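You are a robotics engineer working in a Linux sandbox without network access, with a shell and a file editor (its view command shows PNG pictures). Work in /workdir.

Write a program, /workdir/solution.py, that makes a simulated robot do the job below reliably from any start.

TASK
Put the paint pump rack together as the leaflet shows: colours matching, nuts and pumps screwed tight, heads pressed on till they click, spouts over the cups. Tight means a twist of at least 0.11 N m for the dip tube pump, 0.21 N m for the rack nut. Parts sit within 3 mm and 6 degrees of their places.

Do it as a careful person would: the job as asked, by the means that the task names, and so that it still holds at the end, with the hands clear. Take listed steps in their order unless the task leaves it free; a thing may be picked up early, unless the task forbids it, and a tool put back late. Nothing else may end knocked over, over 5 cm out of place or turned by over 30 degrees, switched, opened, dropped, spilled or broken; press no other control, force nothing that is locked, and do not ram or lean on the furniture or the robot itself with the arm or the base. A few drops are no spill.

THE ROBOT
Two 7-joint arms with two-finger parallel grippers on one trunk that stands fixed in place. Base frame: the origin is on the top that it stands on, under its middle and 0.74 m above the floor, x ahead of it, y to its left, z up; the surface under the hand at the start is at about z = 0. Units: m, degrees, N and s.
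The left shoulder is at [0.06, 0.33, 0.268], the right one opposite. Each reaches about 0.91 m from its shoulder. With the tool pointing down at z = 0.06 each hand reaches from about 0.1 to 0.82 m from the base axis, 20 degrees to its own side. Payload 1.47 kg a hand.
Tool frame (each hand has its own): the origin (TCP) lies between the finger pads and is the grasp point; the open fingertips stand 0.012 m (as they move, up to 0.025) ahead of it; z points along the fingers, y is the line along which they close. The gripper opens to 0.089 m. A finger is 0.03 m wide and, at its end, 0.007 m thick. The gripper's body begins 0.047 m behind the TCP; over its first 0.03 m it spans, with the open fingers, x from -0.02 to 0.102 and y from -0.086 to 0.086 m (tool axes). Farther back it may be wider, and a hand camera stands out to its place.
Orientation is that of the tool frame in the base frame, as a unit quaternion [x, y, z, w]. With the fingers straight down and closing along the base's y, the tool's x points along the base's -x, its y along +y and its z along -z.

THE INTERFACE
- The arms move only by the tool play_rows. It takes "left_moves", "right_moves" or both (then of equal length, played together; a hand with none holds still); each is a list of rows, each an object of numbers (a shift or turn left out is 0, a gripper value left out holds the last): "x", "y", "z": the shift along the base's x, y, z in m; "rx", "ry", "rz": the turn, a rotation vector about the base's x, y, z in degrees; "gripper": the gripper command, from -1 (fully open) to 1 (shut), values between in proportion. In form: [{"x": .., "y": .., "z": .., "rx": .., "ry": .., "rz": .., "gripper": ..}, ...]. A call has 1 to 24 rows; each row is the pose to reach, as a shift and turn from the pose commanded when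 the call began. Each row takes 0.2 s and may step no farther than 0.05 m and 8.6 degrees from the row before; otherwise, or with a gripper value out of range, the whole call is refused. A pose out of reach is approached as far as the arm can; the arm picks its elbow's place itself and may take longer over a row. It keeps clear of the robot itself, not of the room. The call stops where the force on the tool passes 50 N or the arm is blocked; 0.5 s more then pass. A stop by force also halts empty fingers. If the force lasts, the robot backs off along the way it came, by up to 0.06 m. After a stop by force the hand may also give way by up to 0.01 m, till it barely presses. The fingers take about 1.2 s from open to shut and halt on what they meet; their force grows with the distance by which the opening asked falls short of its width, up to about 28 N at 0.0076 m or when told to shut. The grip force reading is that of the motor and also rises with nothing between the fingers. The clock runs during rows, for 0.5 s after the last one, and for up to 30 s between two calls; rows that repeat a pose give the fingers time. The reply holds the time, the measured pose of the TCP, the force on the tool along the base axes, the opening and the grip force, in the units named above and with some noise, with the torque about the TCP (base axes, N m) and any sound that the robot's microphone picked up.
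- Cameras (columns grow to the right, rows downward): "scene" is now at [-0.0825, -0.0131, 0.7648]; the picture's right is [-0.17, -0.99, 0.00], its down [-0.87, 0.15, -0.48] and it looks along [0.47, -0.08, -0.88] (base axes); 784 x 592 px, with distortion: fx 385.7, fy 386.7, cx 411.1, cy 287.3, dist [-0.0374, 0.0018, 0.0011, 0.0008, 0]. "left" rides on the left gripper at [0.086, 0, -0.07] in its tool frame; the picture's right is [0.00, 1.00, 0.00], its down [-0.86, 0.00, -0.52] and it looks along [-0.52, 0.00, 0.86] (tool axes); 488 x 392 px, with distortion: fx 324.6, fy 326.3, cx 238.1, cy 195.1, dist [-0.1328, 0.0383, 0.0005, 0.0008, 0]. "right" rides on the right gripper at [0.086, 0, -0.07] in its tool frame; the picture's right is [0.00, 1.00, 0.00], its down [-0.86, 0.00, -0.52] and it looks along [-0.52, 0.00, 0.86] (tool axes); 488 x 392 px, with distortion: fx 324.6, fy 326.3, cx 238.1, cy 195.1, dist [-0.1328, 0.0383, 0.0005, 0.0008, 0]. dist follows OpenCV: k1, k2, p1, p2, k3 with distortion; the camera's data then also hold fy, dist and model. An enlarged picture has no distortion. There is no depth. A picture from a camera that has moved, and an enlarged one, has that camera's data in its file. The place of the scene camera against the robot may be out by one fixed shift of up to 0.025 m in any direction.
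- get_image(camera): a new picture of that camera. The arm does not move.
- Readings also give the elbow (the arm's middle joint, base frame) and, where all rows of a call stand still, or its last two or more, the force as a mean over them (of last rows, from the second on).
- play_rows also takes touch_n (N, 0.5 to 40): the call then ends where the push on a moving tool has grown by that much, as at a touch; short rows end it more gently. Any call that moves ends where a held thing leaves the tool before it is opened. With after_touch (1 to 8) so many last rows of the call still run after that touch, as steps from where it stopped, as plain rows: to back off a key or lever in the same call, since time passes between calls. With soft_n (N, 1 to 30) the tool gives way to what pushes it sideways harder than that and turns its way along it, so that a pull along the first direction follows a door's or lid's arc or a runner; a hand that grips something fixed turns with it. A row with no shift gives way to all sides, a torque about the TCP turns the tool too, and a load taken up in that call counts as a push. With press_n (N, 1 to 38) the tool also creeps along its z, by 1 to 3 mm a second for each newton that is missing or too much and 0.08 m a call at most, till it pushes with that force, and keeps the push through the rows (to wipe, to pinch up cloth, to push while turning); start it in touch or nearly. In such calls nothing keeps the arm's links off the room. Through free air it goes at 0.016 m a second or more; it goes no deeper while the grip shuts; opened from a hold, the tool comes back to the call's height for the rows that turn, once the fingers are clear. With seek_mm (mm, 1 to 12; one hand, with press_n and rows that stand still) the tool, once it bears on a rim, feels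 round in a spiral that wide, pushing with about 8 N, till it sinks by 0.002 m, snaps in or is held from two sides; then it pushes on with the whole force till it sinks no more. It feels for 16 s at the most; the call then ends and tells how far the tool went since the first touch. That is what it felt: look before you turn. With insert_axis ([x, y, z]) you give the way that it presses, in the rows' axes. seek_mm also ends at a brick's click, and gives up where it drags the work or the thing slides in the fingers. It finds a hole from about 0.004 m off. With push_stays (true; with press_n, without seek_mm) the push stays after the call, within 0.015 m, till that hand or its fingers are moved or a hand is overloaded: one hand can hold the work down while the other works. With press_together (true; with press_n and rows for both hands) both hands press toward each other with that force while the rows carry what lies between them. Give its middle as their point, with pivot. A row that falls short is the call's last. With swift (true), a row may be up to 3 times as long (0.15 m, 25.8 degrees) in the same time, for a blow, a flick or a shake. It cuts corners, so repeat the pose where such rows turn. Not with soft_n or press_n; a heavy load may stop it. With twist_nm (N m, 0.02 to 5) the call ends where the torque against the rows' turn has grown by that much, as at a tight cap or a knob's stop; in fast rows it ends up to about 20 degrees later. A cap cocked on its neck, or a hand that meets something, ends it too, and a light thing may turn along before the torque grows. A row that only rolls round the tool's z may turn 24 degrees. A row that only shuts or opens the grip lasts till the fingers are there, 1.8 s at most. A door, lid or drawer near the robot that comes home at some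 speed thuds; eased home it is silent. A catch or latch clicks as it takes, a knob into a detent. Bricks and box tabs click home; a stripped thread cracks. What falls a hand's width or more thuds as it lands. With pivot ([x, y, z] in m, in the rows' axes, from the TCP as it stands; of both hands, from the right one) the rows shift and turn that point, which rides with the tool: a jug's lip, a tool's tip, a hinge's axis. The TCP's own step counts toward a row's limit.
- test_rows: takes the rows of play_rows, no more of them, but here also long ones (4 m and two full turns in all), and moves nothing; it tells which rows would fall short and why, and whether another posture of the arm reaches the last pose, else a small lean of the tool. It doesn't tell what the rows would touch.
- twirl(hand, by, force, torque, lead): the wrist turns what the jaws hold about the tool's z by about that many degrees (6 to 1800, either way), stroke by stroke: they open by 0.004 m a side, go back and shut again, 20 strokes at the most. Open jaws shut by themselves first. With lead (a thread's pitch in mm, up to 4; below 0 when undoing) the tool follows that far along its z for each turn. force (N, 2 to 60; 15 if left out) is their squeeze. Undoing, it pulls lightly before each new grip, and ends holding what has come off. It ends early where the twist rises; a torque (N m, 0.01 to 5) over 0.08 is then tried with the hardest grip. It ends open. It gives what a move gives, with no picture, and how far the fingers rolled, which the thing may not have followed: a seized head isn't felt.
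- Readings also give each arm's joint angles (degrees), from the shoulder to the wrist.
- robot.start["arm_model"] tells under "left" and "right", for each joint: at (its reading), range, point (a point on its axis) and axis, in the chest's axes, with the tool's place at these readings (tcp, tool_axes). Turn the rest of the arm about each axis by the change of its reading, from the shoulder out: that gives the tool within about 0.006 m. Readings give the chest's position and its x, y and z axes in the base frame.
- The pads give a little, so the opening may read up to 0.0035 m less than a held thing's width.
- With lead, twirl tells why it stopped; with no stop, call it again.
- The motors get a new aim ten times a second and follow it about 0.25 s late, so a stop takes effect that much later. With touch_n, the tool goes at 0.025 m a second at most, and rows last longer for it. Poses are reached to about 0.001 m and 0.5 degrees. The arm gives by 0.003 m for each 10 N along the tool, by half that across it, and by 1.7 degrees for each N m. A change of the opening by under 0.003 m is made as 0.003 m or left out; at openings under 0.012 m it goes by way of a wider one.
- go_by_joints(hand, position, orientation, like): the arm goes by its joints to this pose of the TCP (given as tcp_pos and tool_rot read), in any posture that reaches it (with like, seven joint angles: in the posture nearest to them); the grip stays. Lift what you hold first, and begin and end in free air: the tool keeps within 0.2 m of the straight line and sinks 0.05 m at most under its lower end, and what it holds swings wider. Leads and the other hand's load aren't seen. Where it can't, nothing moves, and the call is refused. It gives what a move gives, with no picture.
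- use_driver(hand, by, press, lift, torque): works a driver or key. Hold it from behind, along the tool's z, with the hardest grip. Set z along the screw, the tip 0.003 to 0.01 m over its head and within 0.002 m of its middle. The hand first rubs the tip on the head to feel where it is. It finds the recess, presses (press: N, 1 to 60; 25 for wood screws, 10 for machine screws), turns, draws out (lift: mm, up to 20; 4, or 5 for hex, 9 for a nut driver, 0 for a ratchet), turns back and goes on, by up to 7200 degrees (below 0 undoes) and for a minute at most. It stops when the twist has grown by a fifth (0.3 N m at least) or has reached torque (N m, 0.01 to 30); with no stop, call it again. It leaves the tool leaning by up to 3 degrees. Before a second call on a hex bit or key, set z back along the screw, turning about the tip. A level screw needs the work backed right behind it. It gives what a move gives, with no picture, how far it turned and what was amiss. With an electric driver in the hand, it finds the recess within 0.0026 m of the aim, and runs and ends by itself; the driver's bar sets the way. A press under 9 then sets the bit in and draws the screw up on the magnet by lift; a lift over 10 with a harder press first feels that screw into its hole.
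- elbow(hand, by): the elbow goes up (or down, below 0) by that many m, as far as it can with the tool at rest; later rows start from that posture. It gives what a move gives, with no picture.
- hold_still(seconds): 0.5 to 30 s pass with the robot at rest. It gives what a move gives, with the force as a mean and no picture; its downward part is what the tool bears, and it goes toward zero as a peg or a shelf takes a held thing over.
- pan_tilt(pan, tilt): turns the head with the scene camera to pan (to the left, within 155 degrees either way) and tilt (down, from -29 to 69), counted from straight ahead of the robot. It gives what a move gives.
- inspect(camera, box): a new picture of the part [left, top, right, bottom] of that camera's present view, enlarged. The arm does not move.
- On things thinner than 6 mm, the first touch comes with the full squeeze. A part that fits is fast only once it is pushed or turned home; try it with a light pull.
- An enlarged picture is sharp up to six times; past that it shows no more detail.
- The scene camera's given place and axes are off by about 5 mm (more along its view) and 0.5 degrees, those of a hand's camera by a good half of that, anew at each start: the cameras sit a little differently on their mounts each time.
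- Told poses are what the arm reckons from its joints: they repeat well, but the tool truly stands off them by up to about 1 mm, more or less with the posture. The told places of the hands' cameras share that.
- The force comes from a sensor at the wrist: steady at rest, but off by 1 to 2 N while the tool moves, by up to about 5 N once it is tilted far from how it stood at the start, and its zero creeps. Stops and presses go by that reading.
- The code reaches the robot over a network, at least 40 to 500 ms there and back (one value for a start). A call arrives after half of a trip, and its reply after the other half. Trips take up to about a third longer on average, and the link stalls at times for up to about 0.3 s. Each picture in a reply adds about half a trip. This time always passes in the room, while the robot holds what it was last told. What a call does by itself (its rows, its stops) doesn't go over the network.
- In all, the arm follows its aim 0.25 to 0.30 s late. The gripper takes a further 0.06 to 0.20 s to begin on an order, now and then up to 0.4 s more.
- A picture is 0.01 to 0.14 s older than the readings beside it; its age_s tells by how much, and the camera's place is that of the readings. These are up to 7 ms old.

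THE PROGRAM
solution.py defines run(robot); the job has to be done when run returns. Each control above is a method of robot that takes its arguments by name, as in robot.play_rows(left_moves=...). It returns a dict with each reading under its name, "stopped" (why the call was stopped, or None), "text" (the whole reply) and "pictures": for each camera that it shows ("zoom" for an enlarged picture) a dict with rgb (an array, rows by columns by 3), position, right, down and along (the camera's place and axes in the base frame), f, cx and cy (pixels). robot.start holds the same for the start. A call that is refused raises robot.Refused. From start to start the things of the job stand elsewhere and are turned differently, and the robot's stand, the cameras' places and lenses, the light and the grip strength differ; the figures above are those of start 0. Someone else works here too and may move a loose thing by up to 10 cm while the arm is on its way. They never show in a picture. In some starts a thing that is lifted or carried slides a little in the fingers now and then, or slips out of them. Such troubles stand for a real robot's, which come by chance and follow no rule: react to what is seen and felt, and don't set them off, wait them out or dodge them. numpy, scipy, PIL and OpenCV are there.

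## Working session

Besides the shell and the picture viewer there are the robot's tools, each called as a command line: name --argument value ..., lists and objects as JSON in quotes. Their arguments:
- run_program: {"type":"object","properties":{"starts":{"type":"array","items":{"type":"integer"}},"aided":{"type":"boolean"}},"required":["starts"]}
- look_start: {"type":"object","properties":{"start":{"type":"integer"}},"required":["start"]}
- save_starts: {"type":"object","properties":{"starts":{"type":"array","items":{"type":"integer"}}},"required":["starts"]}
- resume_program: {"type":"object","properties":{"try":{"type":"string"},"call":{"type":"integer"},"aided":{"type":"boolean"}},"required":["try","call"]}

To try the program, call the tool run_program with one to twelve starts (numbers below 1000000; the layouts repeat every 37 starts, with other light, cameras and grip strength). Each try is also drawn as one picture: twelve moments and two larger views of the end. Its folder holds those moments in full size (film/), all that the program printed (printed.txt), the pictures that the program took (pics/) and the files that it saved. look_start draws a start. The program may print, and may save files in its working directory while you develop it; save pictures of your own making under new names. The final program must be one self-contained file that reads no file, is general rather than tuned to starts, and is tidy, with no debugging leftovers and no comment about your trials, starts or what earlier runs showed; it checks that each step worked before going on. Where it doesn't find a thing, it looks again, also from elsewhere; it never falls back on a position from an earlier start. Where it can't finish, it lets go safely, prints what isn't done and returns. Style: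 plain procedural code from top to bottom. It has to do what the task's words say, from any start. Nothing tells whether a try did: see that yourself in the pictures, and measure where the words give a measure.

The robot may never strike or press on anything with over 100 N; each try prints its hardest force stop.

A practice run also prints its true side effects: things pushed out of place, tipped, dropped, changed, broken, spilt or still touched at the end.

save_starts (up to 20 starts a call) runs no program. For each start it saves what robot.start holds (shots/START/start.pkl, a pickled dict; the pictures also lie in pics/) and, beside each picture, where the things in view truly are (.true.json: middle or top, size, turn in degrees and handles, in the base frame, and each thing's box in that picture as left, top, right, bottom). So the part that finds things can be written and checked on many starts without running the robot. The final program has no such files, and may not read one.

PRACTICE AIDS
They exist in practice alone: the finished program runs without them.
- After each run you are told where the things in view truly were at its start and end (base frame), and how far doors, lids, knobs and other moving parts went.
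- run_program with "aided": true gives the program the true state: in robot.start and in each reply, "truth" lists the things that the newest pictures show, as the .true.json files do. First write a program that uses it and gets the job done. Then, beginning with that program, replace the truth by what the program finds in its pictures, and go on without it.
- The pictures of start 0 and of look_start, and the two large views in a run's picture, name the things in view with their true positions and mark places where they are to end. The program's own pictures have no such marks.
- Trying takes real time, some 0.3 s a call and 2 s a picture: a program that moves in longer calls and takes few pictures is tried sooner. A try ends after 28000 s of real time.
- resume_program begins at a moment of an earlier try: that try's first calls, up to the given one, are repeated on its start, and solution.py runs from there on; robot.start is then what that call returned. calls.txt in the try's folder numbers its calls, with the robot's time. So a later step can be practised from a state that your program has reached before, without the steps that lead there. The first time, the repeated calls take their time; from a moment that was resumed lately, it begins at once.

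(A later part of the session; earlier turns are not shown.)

```bash
cd /workdir; cat src/30_arm.py src/40_motion.py src/50_camera.py
```

```text
# ---------------------------------------------------------------- kinematics and clearance

def forward(hand, joints):
    """Tool poses, and points on and directions of the joint axes, for rows of joint angles."""
    model = ROBOT["arms"][hand]
    frame = np.tile(ROBOT["chest"], joints.shape[:-1] + (1, 1))
    points, axes = [], []
    for i in range(7):
        point, axis = np.array(model["point"][i]), unit(np.array(model["axis"][i]))
        points.append(frame[..., :3, :3] @ point + place_of(frame))
        axes.append(frame[..., :3, :3] @ axis)
        step = turn(axis, joints[..., i] - model["at"][i])
        step[..., :3, 3] = point - step[..., :3, :3] @ point
        frame = frame @ step
    tool = shift(*model["tcp"])
    tool[:3, :3] = Rotation.from_matrix(np.transpose(model["tool_axes"])).as_matrix()
    return frame @ tool, np.stack(points, -2), np.stack(axes, -2)


def joint_room(hand, joints):
    low, high = np.transpose(ROBOT["arms"][hand]["range"])
    return np.minimum(joints - low, high - joints)


def inverse(hand, poses, joints, rounds, relax=0.0):
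    """Joint angles near the given ones that reach the poses, and whether they do reach them.
    With relax, the spare freedom is used to bring the elbow upright."""
    low, high = np.transpose(ROBOT["arms"][hand]["range"])
    for i in range(rounds + 1):
        tool, points, axes = forward(hand, joints)
        spin = Rotation.from_matrix(poses[:, :3, :3] @ np.swapaxes(tool[:, :3, :3], 1, 2))
        error = np.c_[place_of(poses) - place_of(tool), 0.3 * spin.as_rotvec()]
        if i == rounds:
            return joints, length(error) < 0.001
        lever = np.cross(axes, place_of(tool)[:, None] - points)
        slopes = np.concatenate([lever, 0.3 * axes], 2)
        jacobian = np.swapaxes(slopes, 1, 2)
        wish = -np.radians(joints) * (0, 0, 1, 0, 0.2, 0, 0) * relax * (i < rounds - 6)
        rest = error[..., None] - jacobian @ wish[..., None]
        step = slopes @ np.linalg.solve(jacobian @ slopes + 2e-4 * np.eye(6), rest)
        step = np.degrees(step[..., 0] + wish)
        step /= np.maximum(1, np.abs(step).max(1, keepdims=True) / 30)
        joints = np.clip(joints + step, low + 4, high - 4)


def foot_of(hand):
    return carried(ROBOT["chest"], np.array(ROBOT["arms"][hand]["point"][:1]))[0] * (1, 1, 0)


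def arm_balls(hand, joints):
    """The arm's links as two sets of balls: shoulder and upper arm, and all beyond."""
    tool, points, axes = forward(hand, joints)
    shoulder, elbow, wrist, flange = (points[..., i, :] for i in (1, 3, 4, 6))
    side2, side4, side6 = (MIRROR[hand] * axes[..., i, :] for i in (1, 3, 5))
    up = unit(points[..., 2, :] - shoulder)
    ahead = axes[..., 4, :] * np.sign(dot(axes[..., 4, :], wrist - elbow))[..., None]
    bend = flange - 0.097 * tool[..., :3, 2]
    upper = [ball_row(shoulder - 0.01 * side2, shoulder + 0.08 * side2, 0.05, 3),
             ball_row(shoulder + 0.08 * side2 + 0.05 * up,
                      shoulder + 0.075 * side2 + 0.1 * up, 0.05, 2),
             ball_row(shoulder + 0.1 * up, shoulder + 0.24 * up, 0.046, 4)]
    lower = [ball_row(elbow + 0.025 * side4, elbow - 0.055 * side4, 0.046, 3),
             ball_row(wrist - 0.26 * ahead - 0.055 * side4, wrist - 0.26 * ahead, 0.044, 2),
             ball_row(wrist - 0.21 * ahead, wrist - 0.13 * ahead, 0.044, 3),
             ball_row(wrist - 0.1 * ahead - 0.04 * side6, wrist - 0.05 * side6, 0.04, 4),
             ball_row(wrist, bend, 0.043, 3), ball_row(bend, flange, 0.041, 4)]
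    return np.concatenate(upper, -2), np.concatenate(lower, -2)


def solids_gap(balls, solids, enough=0.05):
    """The least gap between each set of balls and the solids, counted up to enough."""
    flat = balls.reshape(-1, 4).astype(np.float32)
    gaps = np.full(len(flat), enough, np.float32)
    reach = enough + flat[:, 3].max()
    low, high = flat[:, :3].min(0) - reach, flat[:, :3].max(0) + reach
    for at, half, rounding in solids:
        extent = np.abs(at[:3, :3]) @ half
        if (place_of(at) - extent > high).any() or (place_of(at) + extent < low).any():
            continue
        frame = np.linalg.inv(at).astype(np.float32)
        x, y, z = np.abs(frame[:3, :3] @ flat[:, :3].T + frame[:3, 3:]) - np.float32(half)[:, None]
        near = np.flatnonzero(np.maximum(np.maximum(x, y), z) < reach)
        x, y, z = x[near] + rounding, y[near] + rounding, z[near]
        out = np.hypot(np.maximum(x, 0), np.maximum(y, 0)) + np.minimum(np.maximum(x, y), 0)
        out -= rounding
        gap = np.hypot(np.maximum(out, 0), np.maximum(z, 0)) + np.minimum(np.maximum(out, z), 0)
        gaps[near] = np.minimum(gaps[near], gap - flat[near, 3])
    return gaps.reshape(balls.shape[:-1]).min(-1)


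def balls_gap(a, b):
    squares = (dot(a[..., :3], a[..., :3])[..., :, None] + dot(b[..., :3], b[..., :3])[..., None, :]
               - 2 * a[..., :3] @ np.swapaxes(b[..., :3], -1, -2))
    gaps = np.sqrt(np.maximum(squares, 0)) - a[..., :, None, 3] - b[..., None, :, 3]
    return gaps.min((-1, -2))


def thing_solids(without=()):
    held = [name for name, _ in HELD.values()]
    return [solid for name, thing in THINGS.items() if name not in (*without, *held)
            for solid in placed(thing["pose"], SOLIDS[thing["kind"]])]


def robot_solids(margin=0.024):
    """The parts of the robot that never move; it keeps its hands that far from the arms' feet."""
    return MAST + [solid for x, y, _ in map(foot_of, HANDS) for solid in (
        rod(0.064, (0, 0.012), x, y), rod(0.049 + margin, (0, 0.32), x, y),
        block((x - 0.11, x), (y - 0.03, y + 0.03), (0, 0.06)))]


def room_solids():
    """The board behind the work and the wall on its left, as near as they may be.
    Till the table has been looked over, all room in which things may stand counts as filled."""
    x, y = place_of(THINGS["rack"]["pose"])[:2] if "rack" in THINGS else (0.36, -0.3)
    board, wall, _ = np.max(
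        [(x + 0.335, max(y + 0.65, ROBOT["leftmost"]), 0)]
        + [place_of(at) + np.abs(at[:3, :3]) @ (half - rounding * (1 - Z))
           + rounding * length(at[:3, :2]) for at, half, rounding in thing_solids(("leaflet",))], 0)
    solids = [block((board, 2), both(2.0), (0, 2)), block(both(2.0), (wall, 2), (0, 2))]
    if not ROBOT["surveyed"]:
        solids.append(block(both(2.0), both(2.0), (-1, 0.16)))
    if not ROBOT["surveyed"] or "leaflet" not in THINGS:
        solids += placed(shift(x + 0.07) @ turn(Y, LEAFLET_LEAN),
                         [block((0, 0.2), both(2.0), (0, 0.31))])
    return solids


def arm_solids(hand, joints):
    """An arm and its gripper, as something to keep away from."""
    gripper = np.array([(0, 0, -0.03, 0.09), (0, 0, -0.12, 0.07), (0.08, 0, -0.08, 0.04)])
    balls = np.concatenate([*arm_balls(hand, joints), balls_at(forward(hand, joints)[0], gripper)])
    return [rod(r + 0.005, (z - r, z + r), x, y) for x, y, z, r in balls]


def obstacles(hand, other_joints=PARKED):
    """What an arm has to keep away from while the other one is in that posture."""
    return thing_solids() + robot_solids() + room_solids() + arm_solids(OTHER[hand], other_joints)


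def tool_balls(hand):
    """The gripper as it is now and what it holds, in the tool frame."""
    balls = hand_balls(opening_of(hand))
    if hand in HELD:
        name, hold = HELD[hand]
        balls = np.r_[balls, balls_at(hold, thing_balls(THINGS[name]["kind"]))]
    return balls


def arm_gap(hand, joints, solids):
    """The gap from the arm's links to the solids, and from its upper part to its own hand."""
    upper, lower = arm_balls(hand, joints)
    gripper = balls_at(forward(hand, joints)[0], hand_balls(0.05)[::3])
    return np.minimum.reduce([
        solids_gap(lower, solids + placed(shift(z=0.018), TABLE)),
        solids_gap(upper, room_solids()[:2] + MAST),
        balls_gap(upper, np.concatenate([lower[..., -7:, :], gripper], -2))])


def gap_at(hand, joints, solids):
    """The gap that the arm, its gripper and its load keep in each of these postures."""
    balls = balls_at(forward(hand, joints)[0], tool_balls(hand))
    return np.minimum(arm_gap(hand, joints, solids), solids_gap(balls, solids + TABLE))


def postures(hand, paths, solids, near=None):
    """For each path of tool poses: the best joint angles along it, if need be near given ones,
    and their cost. The cost is infinite where the arm cannot follow the path."""
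    count, stages = paths.shape[:2]
    azimuth = MIRROR[hand] * heading(place_of(paths[:, 0]) - foot_of(hand))
    starts = np.array([(0, 0, 0, 115, roll, bend, spin) for spin in (-120, 0, 120)
                       for roll, bend in ((0, 60), (80, 60), (-80, 60), (0, -30))], float)
    if (paths[:, 0, 2, 2] < -0.9).all():
        starts = starts[::4]
    if near is not None:
        starts = np.r_[starts, [near]]
    joints = np.tile(starts, (count, 1))
    joints[:, 0] = np.repeat(azimuth, len(starts))
    paths = np.repeat(paths, len(starts), 0)
    joints, reached = inverse(hand, paths[:, 0], joints, 28, relax=0.4)
    rows, steps = np.flatnonzero(reached), [joints[reached]]
    costs, found = np.full(len(paths), np.inf), np.zeros((len(paths), stages, 7))
    if len(rows):
        fine = np.ones(len(rows), bool)
        for i in range(1, stages):
            joints, reached = inverse(hand, paths[rows, i], steps[-1], 5)
            fine &= reached & (np.abs(joints - steps[-1]).max(1) < 45)
            steps.append(joints)
        joints = np.stack(steps, 1)
        gap = arm_gap(hand, joints, solids).min(1)
        room = joint_room(hand, joints).min(1)
        room[:, 3] = np.minimum(room[:, 3] + 8, joints[..., 3].min(1) - 20)
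        cost = (np.abs(joints[:, 0]) @ (0, 0.003, 0.01, 0, 0.004, 0, 0.001)
                + np.maximum(1 - room / 25, 0).max(1) * 2 + np.maximum(1 - gap / 0.035, 0) * 3)
        if near is not None:
            cost += np.abs(joints[:, 0] - near)[:, 2:].max(1) / 100
        costs[rows] = np.where(fine & (gap > 0.006), cost, np.inf)
        found[rows] = joints
    best = costs.reshape(count, -1).argmin(1) + np.arange(count) * len(starts)
    return found[best], costs[best]


# ---------------------------------------------------------------- moving

def command(name, **arguments):
    reply = getattr(ROBOT["link"], name)(**arguments)
    if "left_tcp_pos" in reply:
        ROBOT["reading"] = reply
    ROBOT["sounds"] += "".join(reply["text"].partition("heard:")[2].splitlines()[:1])
    return reply


def tool_of(hand):
    pose = shift(*ROBOT["reading"][hand + "_tcp_pos"])
    pose[:3, :3] = Rotation.from_quat(ROBOT["reading"][hand + "_tool_rot"]).as_matrix()
    return pose


def joints_of(hand):
    return np.array(ROBOT["reading"][hand + "_joint angles"])


def opening_of(hand):
    return ROBOT["reading"][hand + "_width"]


def play(hand, rows, **options):
    return command("play_rows", **{hand + "_moves": rows}, **options)


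def set_opening(hand, opening):
    play(hand, [{"gripper": float(np.clip(1 - 2 * opening / FULL_OPEN, -1, 1))}])


def row_of(by, spin):
    return dict(zip(("x", "y", "z", "rx", "ry", "rz"), np.r_[by, spin].tolist()))


def slide(hand, target, step=0.03, **options):
    """Moves the tool along a straight line, and tells whether something stopped it."""
    by, spin = difference(target, tool_of(hand))
    count = int(np.clip(np.ceil(max(length(by) / step, length(spin) / 6)), 1, 24))
    rows = [row_of(by * i / count, spin * i / count) for i in range(1, count + 1)]
    return bool(play(hand, rows, **options)["stopped"])


def settle(hand, target, step=0.03):
    """Moves the tool through free air till it stands exactly at the target."""
    for _ in range(3):
        by, spin = difference(target, tool_of(hand))
        if length(by) < 0.0003 and length(spin) < 0.2:
            return
        slide(hand, target, step)
    if distance(target, tool_of(hand)) > 0.002:
        raise Trouble(f"the {hand} hand falls short of its aim")


def rise(hand, height, step=0.03):
    slide(hand, moved(tool_of(hand), height * Z), step)


def way_cost(hand, start, end, solids):
    """What it costs to go straight from one posture to another; tight ways cost much."""
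    joints = np.linspace(start, end, int(np.abs(end - start).max() / 3) + 4)
    tools, gaps = forward(hand, joints)[0], gap_at(hand, joints, solids)
    if gaps.min() < min(0.012, gaps[0] - 0.002, gaps[-1] - 0.002):
        return np.inf
    tilt = np.ptp(angle_between((tools @ HELD[hand][1])[:, :3, 2], Z)) if hand in HELD else 0
    travelled = distance(tools[1:], tools[:-1]).sum()
    tightness = np.mean(np.maximum(1 - gaps / 0.05, 0) ** 2)
    return 0.25 + np.abs(end - start).max() / 200 + tilt / 30 + travelled * (0.5 + 60 * tightness)


def cheapest_way(hand, stops, solids):
    """The best chain of stops that leads from the first one to the second, or None."""
    costs, ways, done = np.r_[0, np.full(len(stops) - 1, np.inf)], {0: []}, []
    while 1 not in done:
        i = min(set(range(len(stops))) - set(done), key=costs.__getitem__)
        if np.isinf(costs[i]):
            return None
        done.append(i)
        for j in set(range(len(stops))) - set(done):
            if costs[i] + 0.25 * (1 + (j != 1)) < min(costs[j] + 0.25 * (j != 1), costs[1]):
                cost = costs[i] + way_cost(hand, stops[i], stops[j], solids)
                if cost < costs[j]:
                    costs[j], ways[j] = cost, ways[i] + [stops[j]]
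    return ways[1]


def find_way(hand, goal):
    """The postures by way of which the arm gets to the goal posture. Stops above both ends
    are tried first, and then stops that are strewn round the straight way as well."""
    solids = obstacles(hand, joints_of(OTHER[hand]))
    ends = np.array([joints_of(hand), goal])
    twice = np.r_[ends, ends]
    higher = moved(forward(hand, twice)[0], np.outer([0.1, 0.1, 0.2, 0.2], Z))
    higher, reached = inverse(hand, higher, twice, 12)
    aloft = [(azimuth, -25, 0, bend, 0, 60, spin) for bend in (60, 105)
             for azimuth, spin in (ends[0, ::6], ends[1, ::6], (20, ends[:, 6].mean()))]
    strewn = np.repeat(np.linspace(*ends, 4), 100, 0)
    strewn = RANDOM.permutation(strewn + RANDOM.normal(0, 22, strewn.shape))
    strewn = strewn[(joint_room(hand, strewn).min(1) > 8) & (gap_at(hand, strewn, solids) > 0.03)]
    for count in (0, 20, 60):
        way = cheapest_way(hand, np.r_[ends, higher[reached], aloft, strewn[:count]], solids)
        if way:
            return way
    raise Trouble(f"the {hand} arm finds no free way")


def hop(hand, goal, splits=3):
    """Goes by the joints, in parts where the tool would stray far from a straight line."""
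    joints = np.linspace(joints_of(hand), goal, 9)
    tools = forward(hand, joints)[0]
    places = place_of(tools)
    stray = length(places - np.linspace(places[0], places[-1], 9)).max()
    if not splits or (stray < 0.15 and places[:, 2].min() > places[::8, 2].min() - 0.03):
        try:
            reply = command("go_by_joints", hand=hand, position=places[-1].tolist(),
                            orientation=Rotation.from_matrix(tools[-1, :3, :3]).as_quat().tolist(),
                            like=goal.tolist())
        except ROBOT["link"].Refused as refusal:
            if not splits:
                raise Trouble(f"the {hand} arm cannot go there: {refusal}") from None
        else:
            if reply["stopped"]:
                raise Trouble(f"the {hand} arm was stopped: {reply['stopped']}")
            return
    hop(hand, joints[4], splits - 1)
    hop(hand, goal, splits - 1)


def travel(hand, goal):
    for joints in find_way(hand, goal):
        hop(hand, joints)


def park(hand):
    """Stands the arm upright over its foot, out of the way of the other one."""
    if np.abs(joints_of(hand) - PARKED)[[1, 3, 5]].max() > 15:
        travel(hand, PARKED)


def bring(hand, joints):
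    park(OTHER[hand])
    travel(hand, joints)
# ---------------------------------------------------------------- cameras
# A view holds a picture with its camera's data; camera poses have x right, y down and z along.

def project(view, points):
    """The pixels at which the points show."""
    local = (points - place_of(view["pose"])) @ view["pose"][:3, :3]
    x, y = np.moveaxis(local[..., :2] / np.maximum(local[..., 2:], 1e-3), -1, 0)
    k1, k2, p1, p2, k3 = view["dist"]
    r2 = np.minimum(x * x + y * y, 2.5)
    scale = 1 + r2 * (k1 + r2 * (k2 + r2 * k3))
    return np.stack([view["cx"] + view["f"] * (x * scale + 2 * p1 * x * y + p2 * (r2 + 2 * x * x)),
                     view["cy"] + view["fy"] * (y * scale + 2 * p2 * x * y + p1 * (r2 + 2 * y * y))],
                    -1)


def camera_pose(picture):
    pose = shift(*picture["position"])
    axes = np.transpose([picture[key] for key in ("right", "down", "along")])
    pose[:3, :3] = Rotation.from_matrix(axes).as_matrix()
    return pose


def as_view(camera, picture):
    tools = {hand: tool_of(hand) for hand in HANDS}
    robot = [part for hand in HANDS for part in (
        balls_at(tools[hand], hand_balls(opening_of(hand))), *arm_balls(hand, joints_of(hand)))]
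    robot += [balls_in(solid, 0.03) for solid in robot_solids(0) if place_of(solid[0])[2] < 0.6]
    told = camera_pose(picture)
    image = picture["rgb"] / ROBOT["white"][camera]
    return {"camera": camera, "image": np.float32(image / np.percentile(image.mean(2), 60)),
            "told": told, "pose": told @ ROBOT["mounts"][camera], "tools": tools,
            "held": dict(HELD), "robot": np.concatenate(robot),
            "f": picture["f"], "fy": picture.get("fy", picture["f"]), "cx": picture["cx"],
            "cy": picture["cy"], "dist": picture.get("dist", np.zeros(5))}


def pose_in(view, name):
    """Where a thing was when the picture was taken."""
    for hand, (held, hold) in view["held"].items():
        if held == name:
            return view["tools"][hand] @ hold
    return THINGS[name]["pose"]


def picture(camera):
    return as_view(camera, command("get_image", camera=camera)["pictures"][camera])


def enlargement(camera, box):
    return as_view(camera, command("inspect", camera=camera, box=box)["pictures"]["zoom"])


def present_lens(camera):
    """The camera's data as it stands now, without a picture."""
    lens = dict(ROBOT["lenses"][camera])
    if camera in HANDS:
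        lens["pose"] = tool_of(camera) @ lens["pose"]
    lens["pose"] = lens["pose"] @ ROBOT["mounts"][camera]
    return lens


def close_up(camera, point, width):
    """An enlarged picture of about that width round the point."""
    lens = present_lens(camera)
    size = np.array(lens["image"].shape[1::-1])
    share = width * lens["f"] / length(point - place_of(lens["pose"])) / size[0]
    if share > 0.8:
        return picture(camera)
    half = size * max(share, 1 / 6) / 2
    middle = np.clip(project(lens, point), half, size - half)
    return enlargement(camera, np.r_[middle - half, middle + half].astype(int).tolist())


def aim_camera(point, direction, reach, hands):
    """Brings a hand's camera to look at the point from about that direction, and tells whose."""
    tilt, azimuth, roll, scale = combinations((0, 12, 25), range(0, 360, 60), range(0, 360, 30),
                                              (1, 1.3))
    keep = (tilt > 0) | (azimuth == 0)
    tilt, azimuth, roll, scale = tilt[keep], azimuth[keep], roll[keep], scale[keep]
    cameras = (shift(*point) @ turn(Z, heading(direction)) @ turn(Y, angle_between(direction, Z))
               @ turn(Z, azimuth) @ turn(Y, tilt) @ turn(Z, roll - azimuth)
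               @ shift(z=reach * scale) @ turn(Y, 180))
    sight = ball_row(point + 0.02 * unit(place_of(cameras) - point), place_of(cameras), 0.006, 24)
    hidden = solids_gap(sight, thing_solids() + robot_solids(0)) < 0
    best = (np.inf,)
    for hand in hands:
        solids = obstacles(hand)
        tools = cameras @ np.linalg.inv(ROBOT["lenses"][hand]["pose"])
        costs = tilt / 12 + (scale - 1) * 3 + 6 * hidden + np.maximum(tools[:, 2, 2] + 0.6, 0) * 3
        costs[solids_gap(balls_at(tools, tool_balls(hand)), solids + TABLE) < 0.02] = np.inf
        for chosen in np.array_split(np.argsort(costs), 13):
            if costs[chosen[0]] > best[0] - 1:
                break
            joints, strain = postures(hand, tools[chosen, None], solids)
            total = costs[chosen] + strain + np.abs(joints[:, 0] - joints_of(hand)).max(1) / 150
            best = min(best, (total.min(), hand, joints[total.argmin(), 0]), key=lambda b: b[0])
    if np.isinf(best[0]):
        raise Trouble("no camera can be brought to look there")
    bring(*best[1:])
    return best[1]


def wake(robot):
    """Takes in what the robot tells about itself at the start."""
    start = robot.start
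    chest = shift(*start["chest position"])
    chest[:3, :3] = Rotation.from_matrix(np.transpose(start["chest axes"])).as_matrix()
    ROBOT.update(link=robot, reading=start, arms=start["arm_model"], chest=chest, lenses={},
                 mounts={camera: np.eye(4) for camera in (*HANDS, "scene")}, white={},
                 sounds="", failures=[], handled=set(), surveyed=False)
    for camera in ROBOT["mounts"]:
        rgb = start["pictures"][camera]["rgb"].reshape(-1, 3) + 1.0
        rgb = rgb[rgb.sum(1) > np.median(rgb.sum(1))]
        ROBOT["white"][camera] = np.median(rgb / rgb.sum(1, keepdims=True), 0)
        lens = ROBOT["lenses"][camera] = as_view(camera, start["pictures"][camera])
        if camera in HANDS:
            lens["pose"] = np.linalg.inv(tool_of(camera)) @ lens["pose"]
    _, y, _, radius = ROBOT["lenses"]["scene"]["robot"].T
    ROBOT["leftmost"] = max((y + radius).max() + 0.015, foot_of("left")[1] + 0.115)
```

```bash
cd /workdir; cat src/60_see.py src/70_find.py
```

```text
# ---------------------------------------------------------------- seeing

# What gives a thing away from above: a circle's height, radius and colour, and where it lies.
SIGNS = {"rack": (POCKET_TOP, 0.03, "yellow", [0]), "bottle": (BOTTLE_HEIGHT, 0.012, None, [0]),
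         "plate": (0.008, 0.015, None, [*POCKET_Y.values()]), "nut": (0.019, 0.0148, "dark", [0]),
         "cup": (0.04, 0.0193, None, [0]), "head": (0.025, 0.0147, "own", [0]),
         "pump": (0.021, 0.016, "own", [0]), "stand": (STAND_TOP, 0.009, "wood", STAND_HOLES)}
# A part's heart is the height, on its axis, of the point that shows its colour from most sides.
HEARTS = {"bottle": 0.05, "plate": 0.004, "nut": 0.012, "pump": 0.01, "cup": 0.02, "head": 0.015}
SYMMETRY = {"bottle": 90, "plate": 180, "stand": 180, "nut": 0, "cup": 0}
LYING_HEADS = shift(z=0.013) @ turn(Y, 9.6) @ turn(X, both(85.4))


def looks(thing):
    """A thing's outline and colours; the outline of the rack includes the parts on it."""
    rows, patches = looks_of(thing["kind"], thing["colour"])
    parts = [part for part in THINGS.values() if "seat" in part and thing["kind"] == "rack"]
    for part in parts:
        more = looks_of(part["kind"], part["colour"])[0].copy()
        more[:, :15] = rotated(part["seat"], more[:, :15].reshape(-1, 3)).reshape(-1, 15)
        more[:, :3] += place_of(part["seat"])
        others = [solid for other in parts if other is not part
                  for solid in placed(other["seat"], SOLIDS[other["kind"]])]
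        bare = solids_gap(np.c_[more[:, :3], np.zeros(len(more))][:, None], others) > -0.002
        rows = np.r_[rows, more[bare]]
    return rows, [] if len(parts) > 3 else patches


def sample(image, pixels):
    flat = pixels.reshape(-1, 2).astype(np.float32)
    table = np.resize(flat, (len(flat) // 1000 + 1, 1000, 2))
    values = cv2.remap(image, table, None, cv2.INTER_LINEAR, borderMode=cv2.BORDER_REPLICATE)
    return values.reshape(-1, *image.shape[2:])[:len(flat)].reshape(
        pixels.shape[:-1] + image.shape[2:])


def ramp(values, low, high):
    return np.clip((values - low) / (high - low), 0, 1)


def colour_share(rgb, tint):
    """How well colours, given as parts of the table's brightness, agree with a tint."""
    r, g, b = np.moveaxis(rgb + 0.05, -1, 0)
    if tint == "red":
        return ramp(r / np.maximum(g, b), 1.35, 1.8)
    if tint == "blue":
        return ramp(b / np.maximum(r, g), 1.15, 1.5)
    if tint == "yellow":
        return ramp(g / b, 1.5, 2.0) * ramp(r / g, 1.45, 1.3)
    if tint == "wood":
        return ramp(r / b, 1.15, 1.3) * ramp(r / g, 1.5, 1.35)
    return ramp((r + g + b) / 3, *((1.0, 1.25) if tint == "light" else (0.85, 0.6)))


def edge_field(image, blur):
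    """Where edges run: their normals with the angle doubled, so that both signs count alike."""
    image = np.log(cv2.GaussianBlur(image, (0, 0), 0.7) + 0.25)
    dx, dy = (cv2.Sobel(image, -1, i, 1 - i, scale=1 / 8) for i in (1, 0))
    xx, yy, xy = (cv2.transform(a * b, np.ones((1, 3))) for a, b in ((dx, dx), (dy, dy), (dx, dy)))
    field = np.dstack([xx - yy, 2 * xy]) / (xx + yy + 0.001)[..., None]
    return cv2.GaussianBlur(field, (0, 0), blur) * np.float32(np.hypot(1, blur / 1.8))


def cover(view, without=()):
    """Notes, for each pixel, the distance beyond which the robot or a known thing hides all."""
    balls = [view["robot"]] + [balls_at(pose_in(view, name), thing_balls(thing["kind"]))
                               for name, thing in THINGS.items() if name not in without]
    balls = np.concatenate(balls)
    local = (balls[:, :3] - place_of(view["pose"])) @ view["pose"][:3, :3]
    depths = length(local)
    ahead = np.flatnonzero((local[:, 2] > 0.45 * depths) & (depths > balls[:, 3] + 0.03))
    balls, depths, along = balls[ahead], depths[ahead], local[ahead, 2]
    pixels = np.round(project(view, balls[:, :3]) / 2).astype(int)
    sizes = (np.maximum(balls[:, 3], 0.0045) * view["f"] / along / 2).astype(int)
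    hides = np.full(np.array(view["image"].shape[:2]) // 2 + 1, np.inf, np.float32)
    depths = depths + balls[:, 3] + 0.006
    for i in np.argsort(-depths):
        cv2.circle(hides, pixels[i].tolist(), int(sizes[i]), float(depths[i]), -1)
    view["hides"] = hides


def in_sight(view, points, pixels):
    limit = np.array(view["image"].shape[1::-1]) - 3
    inside = ((pixels > 2) & (pixels < limit)).all(-1)
    column, row = np.moveaxis((np.clip(pixels, 0, limit) / 2 + 0.5).astype(int), -1, 0)
    ray = points - place_of(view["pose"])
    far = length(ray)
    return inside & (far < view["hides"][row, column]) & (ray @ view["pose"][:3, 2] > 0.5 * far)


def agreement(thing, poses, views, slack, trust=0):
    """How well the pictures bear out each pose of the thing, from 0 to 1, and how many
    pictures' worth of it they show. Edges may be off by the slack; colours that do not show
    count as right as far as they are trusted."""
    rows, patches = looks(thing)
    stride = 3 if slack > 0.001 else 1
    whole = min(len(rows), 200) / stride
    rows = rows[::stride]
    edges, colours = np.zeros((2, 2, len(poses)))
    for view in views:
        eye = place_of(view["pose"])
        ray = place_of(poses) - eye
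        corner = np.degrees(np.arctan(np.hypot(*view["image"].shape[:2]) / 2 / view["f"]))
        margin = np.degrees(length(rows[:, :3]).max() / length(ray))
        near = np.flatnonzero(angle_between(ray, view["pose"][:3, 2]) < corner + margin)
        if not len(near):
            continue
        local = np.einsum("nij,ni->nj", poses[near, :3, :3], -ray[near])
        points, normals, shows = outline(rows, local)
        points, normals = carried(poses[near], points), rotated(poses[near], normals)
        pixels = project(view, points)
        shows &= in_sight(view, points, pixels)
        if not shows.any():
            continue
        u, v = unit(project(view, points[shows] + 0.001 * np.cross(
            normals[shows], unit(points[shows] - eye))) - pixels[shows]).T
        blur = np.hypot(0.5, slack * view["f"] / np.median(length(ray[near])))
        field = sample(edge_field(view["image"], blur), pixels[shows])
        values = np.zeros(shows.shape)
        values[shows] = np.clip(field[:, 0] * (v * v - u * u) - field[:, 1] * 2 * u * v, -1, 1)
        edges[:, near] += values.sum(1), shows.sum(1)
        for tint, points, normal in patches:
            shows = dot(unit(local[:, None] - points), normal) > 0.2 * normal.any() - 1e-6
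            points = carried(poses[near], points)
            pixels = project(view, points)
            shows &= in_sight(view, points - 0.012 * unit(points - eye), pixels)
            values = colour_share(sample(view["image"], pixels), tint)
            colours[:, near] += (values * shows).sum(1), shows.sum(1)
    scores = edges[0] / (edges[1] + 0.1 * whole)
    if patches:
        scores *= 0.2 + 0.8 * ramp((colours[0] + 0.5 * trust) / (colours[1] + 0.5), 0, 0.8)
    return scores, edges[1] / (0.6 * whole)


def evidence(thing, poses, views, slack):
    """The pictures' agreement with each pose, counting for less where they show little of it."""
    scores, seen = np.concatenate([agreement(thing, part, views, slack)
                                   for part in np.array_split(poses, len(poses) // 4000 + 1)], 1)
    return scores * seen / (seen + 0.3)


def spots_of(thing, views, area, count):
    """The likeliest places of a thing's sign within the area, from the pictures laid flat."""
    height, radius, tint, _ = SIGNS[thing["kind"]]
    tint = thing["colour"] if tint == "own" else tint
    cell = 0.0015
    xs, ys = (np.arange(low, high, 4 * cell) for low, high in area)
    points = np.stack(combinations(xs, ys, height), -1).reshape(len(xs), len(ys), 3)
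    size = (4 * len(ys), 4 * len(xs))
    sums = np.zeros((*size[::-1], 4), np.float32)
    for view in views:
        pixels = project(view, points)
        shows = cv2.resize(np.float32(in_sight(view, points, pixels)), size)
        if shows.any():
            dense = cell * view["f"] / (place_of(view["pose"])[2] - height)
            image = cv2.GaussianBlur(view["image"], (0, 0), 0.3 * max(dense, 1))
            flat = cv2.remap(image, cv2.resize(np.float32(pixels), size), None, cv2.INTER_LINEAR)
            share = colour_share(flat, tint) if tint else 0 * shows
            sums += np.dstack([edge_field(flat, 0.7), share, shows > 0]) * shows[..., None]
    means = sums[..., :3] / (sums[..., 3:] + 0.3)
    down, across = np.mgrid[-28:29, -28:29] * cell
    out, doubled = np.hypot(down, across), 2 * np.arctan2(down, across)
    band = np.exp(-((out - radius) / cell) ** 2)
    disc, surround = out < max(radius, 0.014), np.abs(out - 0.034) < 0.006
    kernels = (band * np.cos(doubled) / band.sum(), band * np.sin(doubled) / band.sum(),
               disc / disc.sum() - (tint == "dark") * surround / surround.sum())
    scores = sum(cv2.filter2D(means[..., i], -1, kernels[i]) for i in range(3))
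    peaks = np.argwhere((scores == cv2.dilate(scores, np.ones((11, 11)))) & (scores > 0.08))
    peaks = peaks[np.argsort(-scores[tuple(peaks.T)])[:count]]
    return np.c_[(peaks - 1.5) * cell + (xs[0], ys[0]), np.zeros(len(peaks))]


def stances(kind):
    """The poses that a thing may have on the table about the place of its sign."""
    if kind == "pump":
        x, y, yaw, tilt = combinations(*[(-0.004, 0, 0.004)] * 2, range(0, 360, 6), (82, 90))
        return shift(x, y, SIGNS[kind][0]) @ turn(Z, yaw) @ turn(Y, tilt) @ shift(z=-HEARTS[kind])
    step = {"rack": 3, "plate": 1.5, "stand": 3}.get(kind, 6)
    yaw, y = combinations(np.arange(0, SYMMETRY.get(kind, 360) + 0.1, step), SIGNS[kind][3])
    return turn(Z, yaw) @ shift(y=y)


def find_edges(view, points, normals, tints, reach):
    """How far along its normal each point's edge lies, how strong it is, and a pixel's size."""
    pixel = np.median(length(points - place_of(view["pose"]))) / view["f"]
    count = int(2 * reach / pixel) + 5
    steps = np.arange(-count, count + 1) * pixel / 2
    profiles = sample(view["image"],
                      project(view, points[:, None] + steps[:, None] * normals[:, None]))
    change = (profiles[:, :-3] - profiles[:, 3:]) / (profiles.mean(1, keepdims=True) + 0.25)
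    strength = np.where(tints.any(1)[:, None], dot(change, tints[:, None]),
                        length(change))
    steps = (steps[:-3] + steps[3:]) / 2
    nearness = np.exp(-0.5 * (steps / max(reach, pixel)) ** 2)
    best = (strength * nearness)[:, 1:-1].argmax(1) + 1
    before, peak, after = (strength[np.arange(len(points)), best + i] for i in (-1, 0, 1))
    between = np.clip((before - after) / np.minimum(2 * (before + after) - 4 * peak, -1e-6), -1, 1)
    return steps[best] + between * pixel / 2, peak, pixel


def fit(thing, pose, views, doubt, reach=0.004, frame=None, calibrate=False):
    """Lays the thing's outline on the pictures' edges. The doubt gives the pose's spread, as
    three shifts and three turns in the frame, by default the thing's place with base axes.
    Returns the pose and the spread that is left in its place. May also correct the cameras."""
    rows, _ = looks(thing)
    frame = shift(*place_of(pose)) if frame is None else frame
    cameras = list(ROBOT["mounts"]) if calibrate else []
    spreads = np.concatenate(
        [doubt[:3], np.radians(doubt[3:])]
        + [[0.02 if camera == "scene" else 0.004] * 3 + [0.006] * 3 for camera in cameras]
        + [[0.002 if view["camera"] == "scene" else 0.0006] * 3 for view in views]) + 1e-7
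    total = np.zeros(len(spreads))
    shared = 6 + 6 * len(cameras)
    for reach in np.geomspace(reach, 0.0006, 7):
        matrix, pull = np.diag(spreads ** -2.0), -total / spreads ** 2
        for i, view in enumerate(views):
            own = slice(shared + 3 * i, shared + 3 * i + 3)
            lens = dict(view, pose=moved(view["pose"], total[own]))
            eye = place_of(lens["pose"])
            points, normals, shows = outline(rows, (eye - place_of(pose)) @ pose[:3, :3])
            points, normals = carried(pose, points), rotated(pose, normals)
            shows &= in_sight(lens, points, project(lens, points))
            if shows.sum() < 6:
                continue
            points, normals = points[shows], normals[shows]
            offsets, strength, pixel = find_edges(lens, points, normals, rows[shows, 15:18], reach)
            slopes = np.zeros((len(points), len(spreads)))
            slopes[:, :3] = normals @ frame[:3, :3]
            slopes[:, 3:6] = np.cross(points - place_of(frame), normals) @ frame[:3, :3]
            slopes[:, own] = -normals
            if calibrate:
                j = 6 + 6 * cameras.index(view["camera"])
                slopes[:, j:j + 3] = -normals @ lens["pose"][:3, :3]
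                slopes[:, j + 3:j + 6] = -np.cross(points - eye, normals) @ lens["pose"][:3, :3]
            noise = np.hypot(0.4 * pixel, 0.0003)
            weights = ramp(strength, 0.03, 0.12) / noise ** 2
            weights /= (1 + (offsets / max(reach / 2, 1.5 * noise)) ** 2) ** 2
            matrix += slopes.T @ (slopes * weights[:, None])
            pull += slopes.T @ (weights * offsets)
        step = np.linalg.solve(matrix, pull)
        total += step
        pose = frame @ twisted(np.eye(4), step[:3], step[3:6]) @ np.linalg.inv(frame) @ pose
        for camera, (by, spin) in zip(cameras, step[6:shared].reshape(-1, 2, 3)):
            remount(camera, ROBOT["mounts"][camera] @ twisted(np.eye(4), by, spin), views)
    return pose, np.sqrt(np.linalg.eigvalsh(np.linalg.inv(matrix)[:3, :3])[-1])


def remount(camera, correction, views):
    ROBOT["mounts"][camera] = correction
    for view in views:
        if view["camera"] == camera:
            view["pose"] = view["told"] @ correction


def stands(pose):
    """Whether a thing is upright on the table."""
    return abs(pose[2, 3]) < 0.0005 and pose[2, 2] > 0.9999


def fit_resting(thing, pose, views, reach=0.004):
    """Fits a thing that is at rest. One that stands on the table can only slide about on it,
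    and so can a head that lies on its side there."""
    flat = (0.01, 0.01, 0, 0, 0, 8)
    if stands(pose):
        return fit(thing, pose, views, flat, reach)[0]
    heart = shift(*place_of(pose @ shift(z=HEARTS[thing["kind"]])))
    pose, _ = fit(thing, pose, views, (0.01, 0.01, 0.004, 8, 8, 8), reach, heart)
    for lying in shift(*place_of(pose)[:2]) @ turn(Z, heading(pose[:3, 0])) @ LYING_HEADS:
        if thing["kind"] == "head" and alike(lying, pose, 0.005, 12):
            return fit(thing, lying, views, flat, reach)[0]
    return pose


def plain_candidates(thing, views, area):
    """Poses at which the thing may rest on the table within the area, in its usual stance."""
    kind = thing["kind"]
    if kind == "leaflet":
        x, y, yaw = combinations(np.arange(0.06, 0.3, 0.01), np.arange(-0.2, 0.2, 0.01),
                                 range(-12, 13, 3))
        groups = [moved(shift(x, y) @ turn(Z, yaw), place_of(THINGS["rack"]["pose"]))]
        slack = 0.005
    elif kind == "rack" and any("seat" in part for part in THINGS.values()):
        x, y = combinations(*[np.arange(-0.12, 0.121, 0.008)] * 2)
        groups = [moved(thing["pose"] @ turn(Z, yaw), np.c_[x, y, 0 * x])
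                  for yaw in range(-28, 29, 4)]
        slack = 0.004
    else:
        count = 6 if kind in ("pump", "head", "rack") else 16
        groups = [moved(stances(kind), spot) for spot in spots_of(thing, views, area, count)]
        slack = 0.002
    if not groups:
        return []
    scores = agreement(thing, np.concatenate(groups), views, slack)[0].reshape(len(groups), -1)
    return [fit_resting(thing, groups[i][scores[i].argmax()], views, 2.5 * slack)
            for i in np.argsort(-scores.max(1))[:5]]
# ---------------------------------------------------------------- finding things

SURE = 0.3  # the least agreement at which a thing counts as seen
WANTED = {**{name: (name, None) for name in ("rack", "leaflet", "stand")},
          **{f"{colour} bottle": ("bottle", colour) for colour in COLOURS},
          "plate": ("plate", None),
          **{f"{colour} head": ("head", colour) for colour in COLOURS},
          **{f"{colour} pump": ("pump", colour) for colour in COLOURS},
          **{f"nut {i}": ("nut", None) for i in (1, 2)},
          **{f"cup {i}": ("cup", None) for i in (1, 2, 3)}}


def new_thing(name):
    return dict(zip(("kind", "colour"), WANTED[name]))


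def around(point, reach):
    return [(middle - reach, middle + reach) for middle in point[:2]]


def table_area():
    y = place_of(THINGS["rack"]["pose"])[1]
    return (-0.03, 0.75), (y - 0.7, y + 0.7)


def seats_of(name):
    """The free places at which the part may come to rest on the rack."""
    kind, colour = WANTED[name]
    ys = {"plate": [0], "nut": POST_Y, "cup": [*POCKET_Y.values()]}.get(kind) or [POCKET_Y[colour]]
    taken = [part["seat"][1, 3] for other, part in THINGS.items()
             if part["kind"] == kind and "seat" in part and other != name]
    ys = [y for y in ys if all(abs(y - other) > 0.02 for other in taken)]
    return (THINGS["rack"]["pose"] @ shift(RING_X * (kind == "cup"), ys, FITS[kind][1])
            @ turn(Z, 180))


def berths(name):
    """The places at which a loose part may stick in something: its seats, or holes of the stand."""
    if WANTED[name][0] == "pump" and "stand" in THINGS:
        return np.r_[seats_of(name), THINGS["stand"]["pose"] @ shift(0, STAND_HOLES, STAND_TOP)]
    return seats_of(name)


def sticks(name, poses):
    near = distance(poses[..., None, :, :], berths(name)).min(-1) < 0.014
    return near & (poses[..., 2, 2] > 0.8)


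def may_rest(name, poses, tolerance):
    """Whether the part would lie on something without cutting into it, or stick in a berth."""
    balls = thing_balls(WANTED[name][0])
    balls = balls[np.linspace(0, len(balls) - 1, 20).astype(int)]
    gaps, lower = (solids_gap(balls_at(moved(poses, -depth * Z), balls),
                              thing_solids((name,)) + robot_solids(0) + TABLE) for depth in (0, 0.02))
    return (gaps > -tolerance) & (lower < np.minimum(gaps, 0) - 0.001) | sticks(name, poses)


def likely_hearts(name, views, area, count):
    """Random points just off a surface, most of them where all pictures show the part's colour."""
    kind, colour = WANTED[name]
    tint = {"nut": "dark", "cup": "light"}.get(kind, colour)
    points = np.stack(combinations(*(np.arange(*span, 0.007) for span in (*area, (0.004, 0.19)))), -1)
    gaps = solids_gap(np.c_[points, np.zeros(len(points))][:, None], thing_solids((name,)) + TABLE)
    points = points[(gaps > min(0.4 * HEARTS[kind], 0.012)) & (gaps < 0.035)]
    sums, counts = np.zeros((2, len(points)))
    for view in views:
        pixels = project(view, points)
        shows = in_sight(view, points, pixels)
        edges = cv2.GaussianBlur(length(edge_field(view["image"], 1)), (0, 0), 10)
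        signs = ramp(edges, 0, 0.15) * (colour_share(view["image"], tint) if tint else 1)
        sums += shows * sample(np.float32(cv2.blur(signs, (7, 7))), pixels)
        counts += shows
    weights = (sums / (counts + 0.7)) ** 5 + 1e-12
    return points[RANDOM.choice(len(points), count, p=weights / weights.sum())]


def shaken(poses, metres, degrees):
    """The poses, each shifted and turned at random by anything up to about that much."""
    by, spin = RANDOM.normal(size=(2, len(poses), 3)) / 20 ** RANDOM.random((2, len(poses), 3))
    steps = shift(*(metres * by).T)
    steps[:, :3, :3] = Rotation.from_rotvec(degrees * spin, degrees=True).as_matrix()
    return poses @ steps


def backdrop_of(view):
    """The view with all loose parts blanked out."""
    cover(view, [name for name, thing in THINGS.items() if thing["kind"] in HEARTS])
    bare = view["hides"]
    cover(view)
    parts = cv2.dilate(np.uint8(view["hides"] < bare), np.ones((7, 7)))
    return dict(view, hides=np.where(parts, 0, bare))


def merits(name, poses, views, slack):
    """The evidence for each pose; for a part that has been handled, less what showed there before."""
    thing = THINGS.get(name) or new_thing(name)
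    scores = evidence(thing, poses, views, slack)
    if name in ROBOT["handled"]:
        best = np.argsort(-scores)[:3000]
        scores[best] -= 0.6 * np.maximum(evidence(thing, poses[best], ROBOT["backdrop"], slack), 0)
    return scores


def fallen_candidates(name, views, area):
    """Poses at which a part may lie anyhow: random guesses, of which the best are bred on."""
    kind, count = WANTED[name][0], 50000
    heart, body = shift(z=HEARTS[kind]), shift(z=-HEARTS[kind])
    yaws, rolls, reach = 360 * RANDOM.random(count), 90 * RANDOM.integers(4, size=count), 0.012
    if kind == "plate":
        yaws, rolls, reach = heading(THINGS["rack"]["pose"][:3, 0]), 0, np.array([0.012, 0.1, 0.012])
    poses = (shift(*likely_hearts(name, views, area, count).T) @ turn(Z, yaws)
             @ turn(Y, RANDOM.choice((0, 90, 90, 90, 180), count)) @ turn(Z, rolls))
    poses = np.r_[shaken(poses, 0.006, 50), shaken(np.repeat(berths(name), 1000, 0) @ heart, 0.02, 50)]
    for slack, keep in ((0.004, 300), (0.003, 150), (0.002, 80), (0.002, 40), (0.0015, 8)):
        inside = np.abs(place_of(poses)[:, :2] - np.mean(area, 1)) < np.ptp(area, axis=1) / 2
        poses = poses[inside.all(1) & may_rest(name, poses @ body, 0.004 + slack)]
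        if not len(poses):
            return []
        poses = poses[np.argsort(-merits(name, poses @ body, views, slack))]
        cells = np.c_[place_of(poses) / 0.012, 2 * poses[:, :3, 2]].round()
        best = poses[np.sort(np.unique(cells, axis=0, return_index=True)[1])[:keep]]
        poses = np.r_[best, shaken(np.repeat(best, 6000 // keep, 0), reach, 60)]
    return [fit_resting(new_thing(name), pose, views, 0.003) for pose in best @ body]


def note(name, pose):
    """Notes a thing's pose; what has been put on the rack goes along with it."""
    if name == "plate" and pose[2, 2] < 0:
        pose = pose @ shift(z=0.008) @ turn(Y, 180)
    THINGS.setdefault(name, new_thing(name))["pose"] = pose
    if name == "rack":
        for thing in THINGS.values():
            if "seat" in thing:
                thing["pose"] = pose @ thing["seat"]


def best_match(name, views, area, fallen=False):
    """The evidence for the thing's likeliest pose within the area, and that pose."""
    thing = THINGS.get(name) or new_thing(name)
    for view in views:
        cover(view, (name,))
    poses = plain_candidates(thing, views, area)
    if thing["kind"] in HEARTS:
        if fallen or thing["kind"] == "pump":
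            poses += fallen_candidates(name, views, area)
        poses = [pose for pose in poses if may_rest(name, pose, 0.006)]
    if not poses:
        return 0, None
    scores = merits(name, np.array(poses), views, 0.0006) * [1 + 0.1 * stands(p) for p in poses]
    return scores.max(), poses[scores.argmax()]


def search(name, views, area, fallen=False, least=SURE):
    """Notes where the pictures show the thing within the area, and tells whether they do."""
    score, pose = best_match(name, views, area, fallen)
    if score > least:
        note(name, pose)
    return score > least


def align_cameras(views):
    """Corrects the cameras' places till all of them agree on the rack."""
    rack = THINGS["rack"]
    for reach in (0.008, 0.003):
        for view in views:
            cover(view)
        rack["pose"], _ = fit(rack, rack["pose"], views, (0.01, 0.01, 0, 0, 0, 3), reach,
                              calibrate=True)


def calibrate(views):
    """Finds the rack with the hands' cameras, and by it where the head's camera truly is."""
    rough = THINGS["rack"]["pose"]
    close = [view for view in views if view["camera"] in HANDS]
    if not search("rack", close, around(place_of(rough), 0.07)):
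        raise Trouble("the hands' cameras do not see the rack")
    error = place_of(THINGS["rack"]["pose"]) - place_of(rough)
    remount("scene", shift(*error @ ROBOT["lenses"]["scene"]["told"][:3, :3]), views)
    align_cameras(views)


def search_table(views):
    """Looks for all that is still missing, and tells what has not been found."""
    for name in WANTED:
        if name not in THINGS:
            search(name, views, table_area())
    return [name for name in WANTED if name not in THINGS]
```

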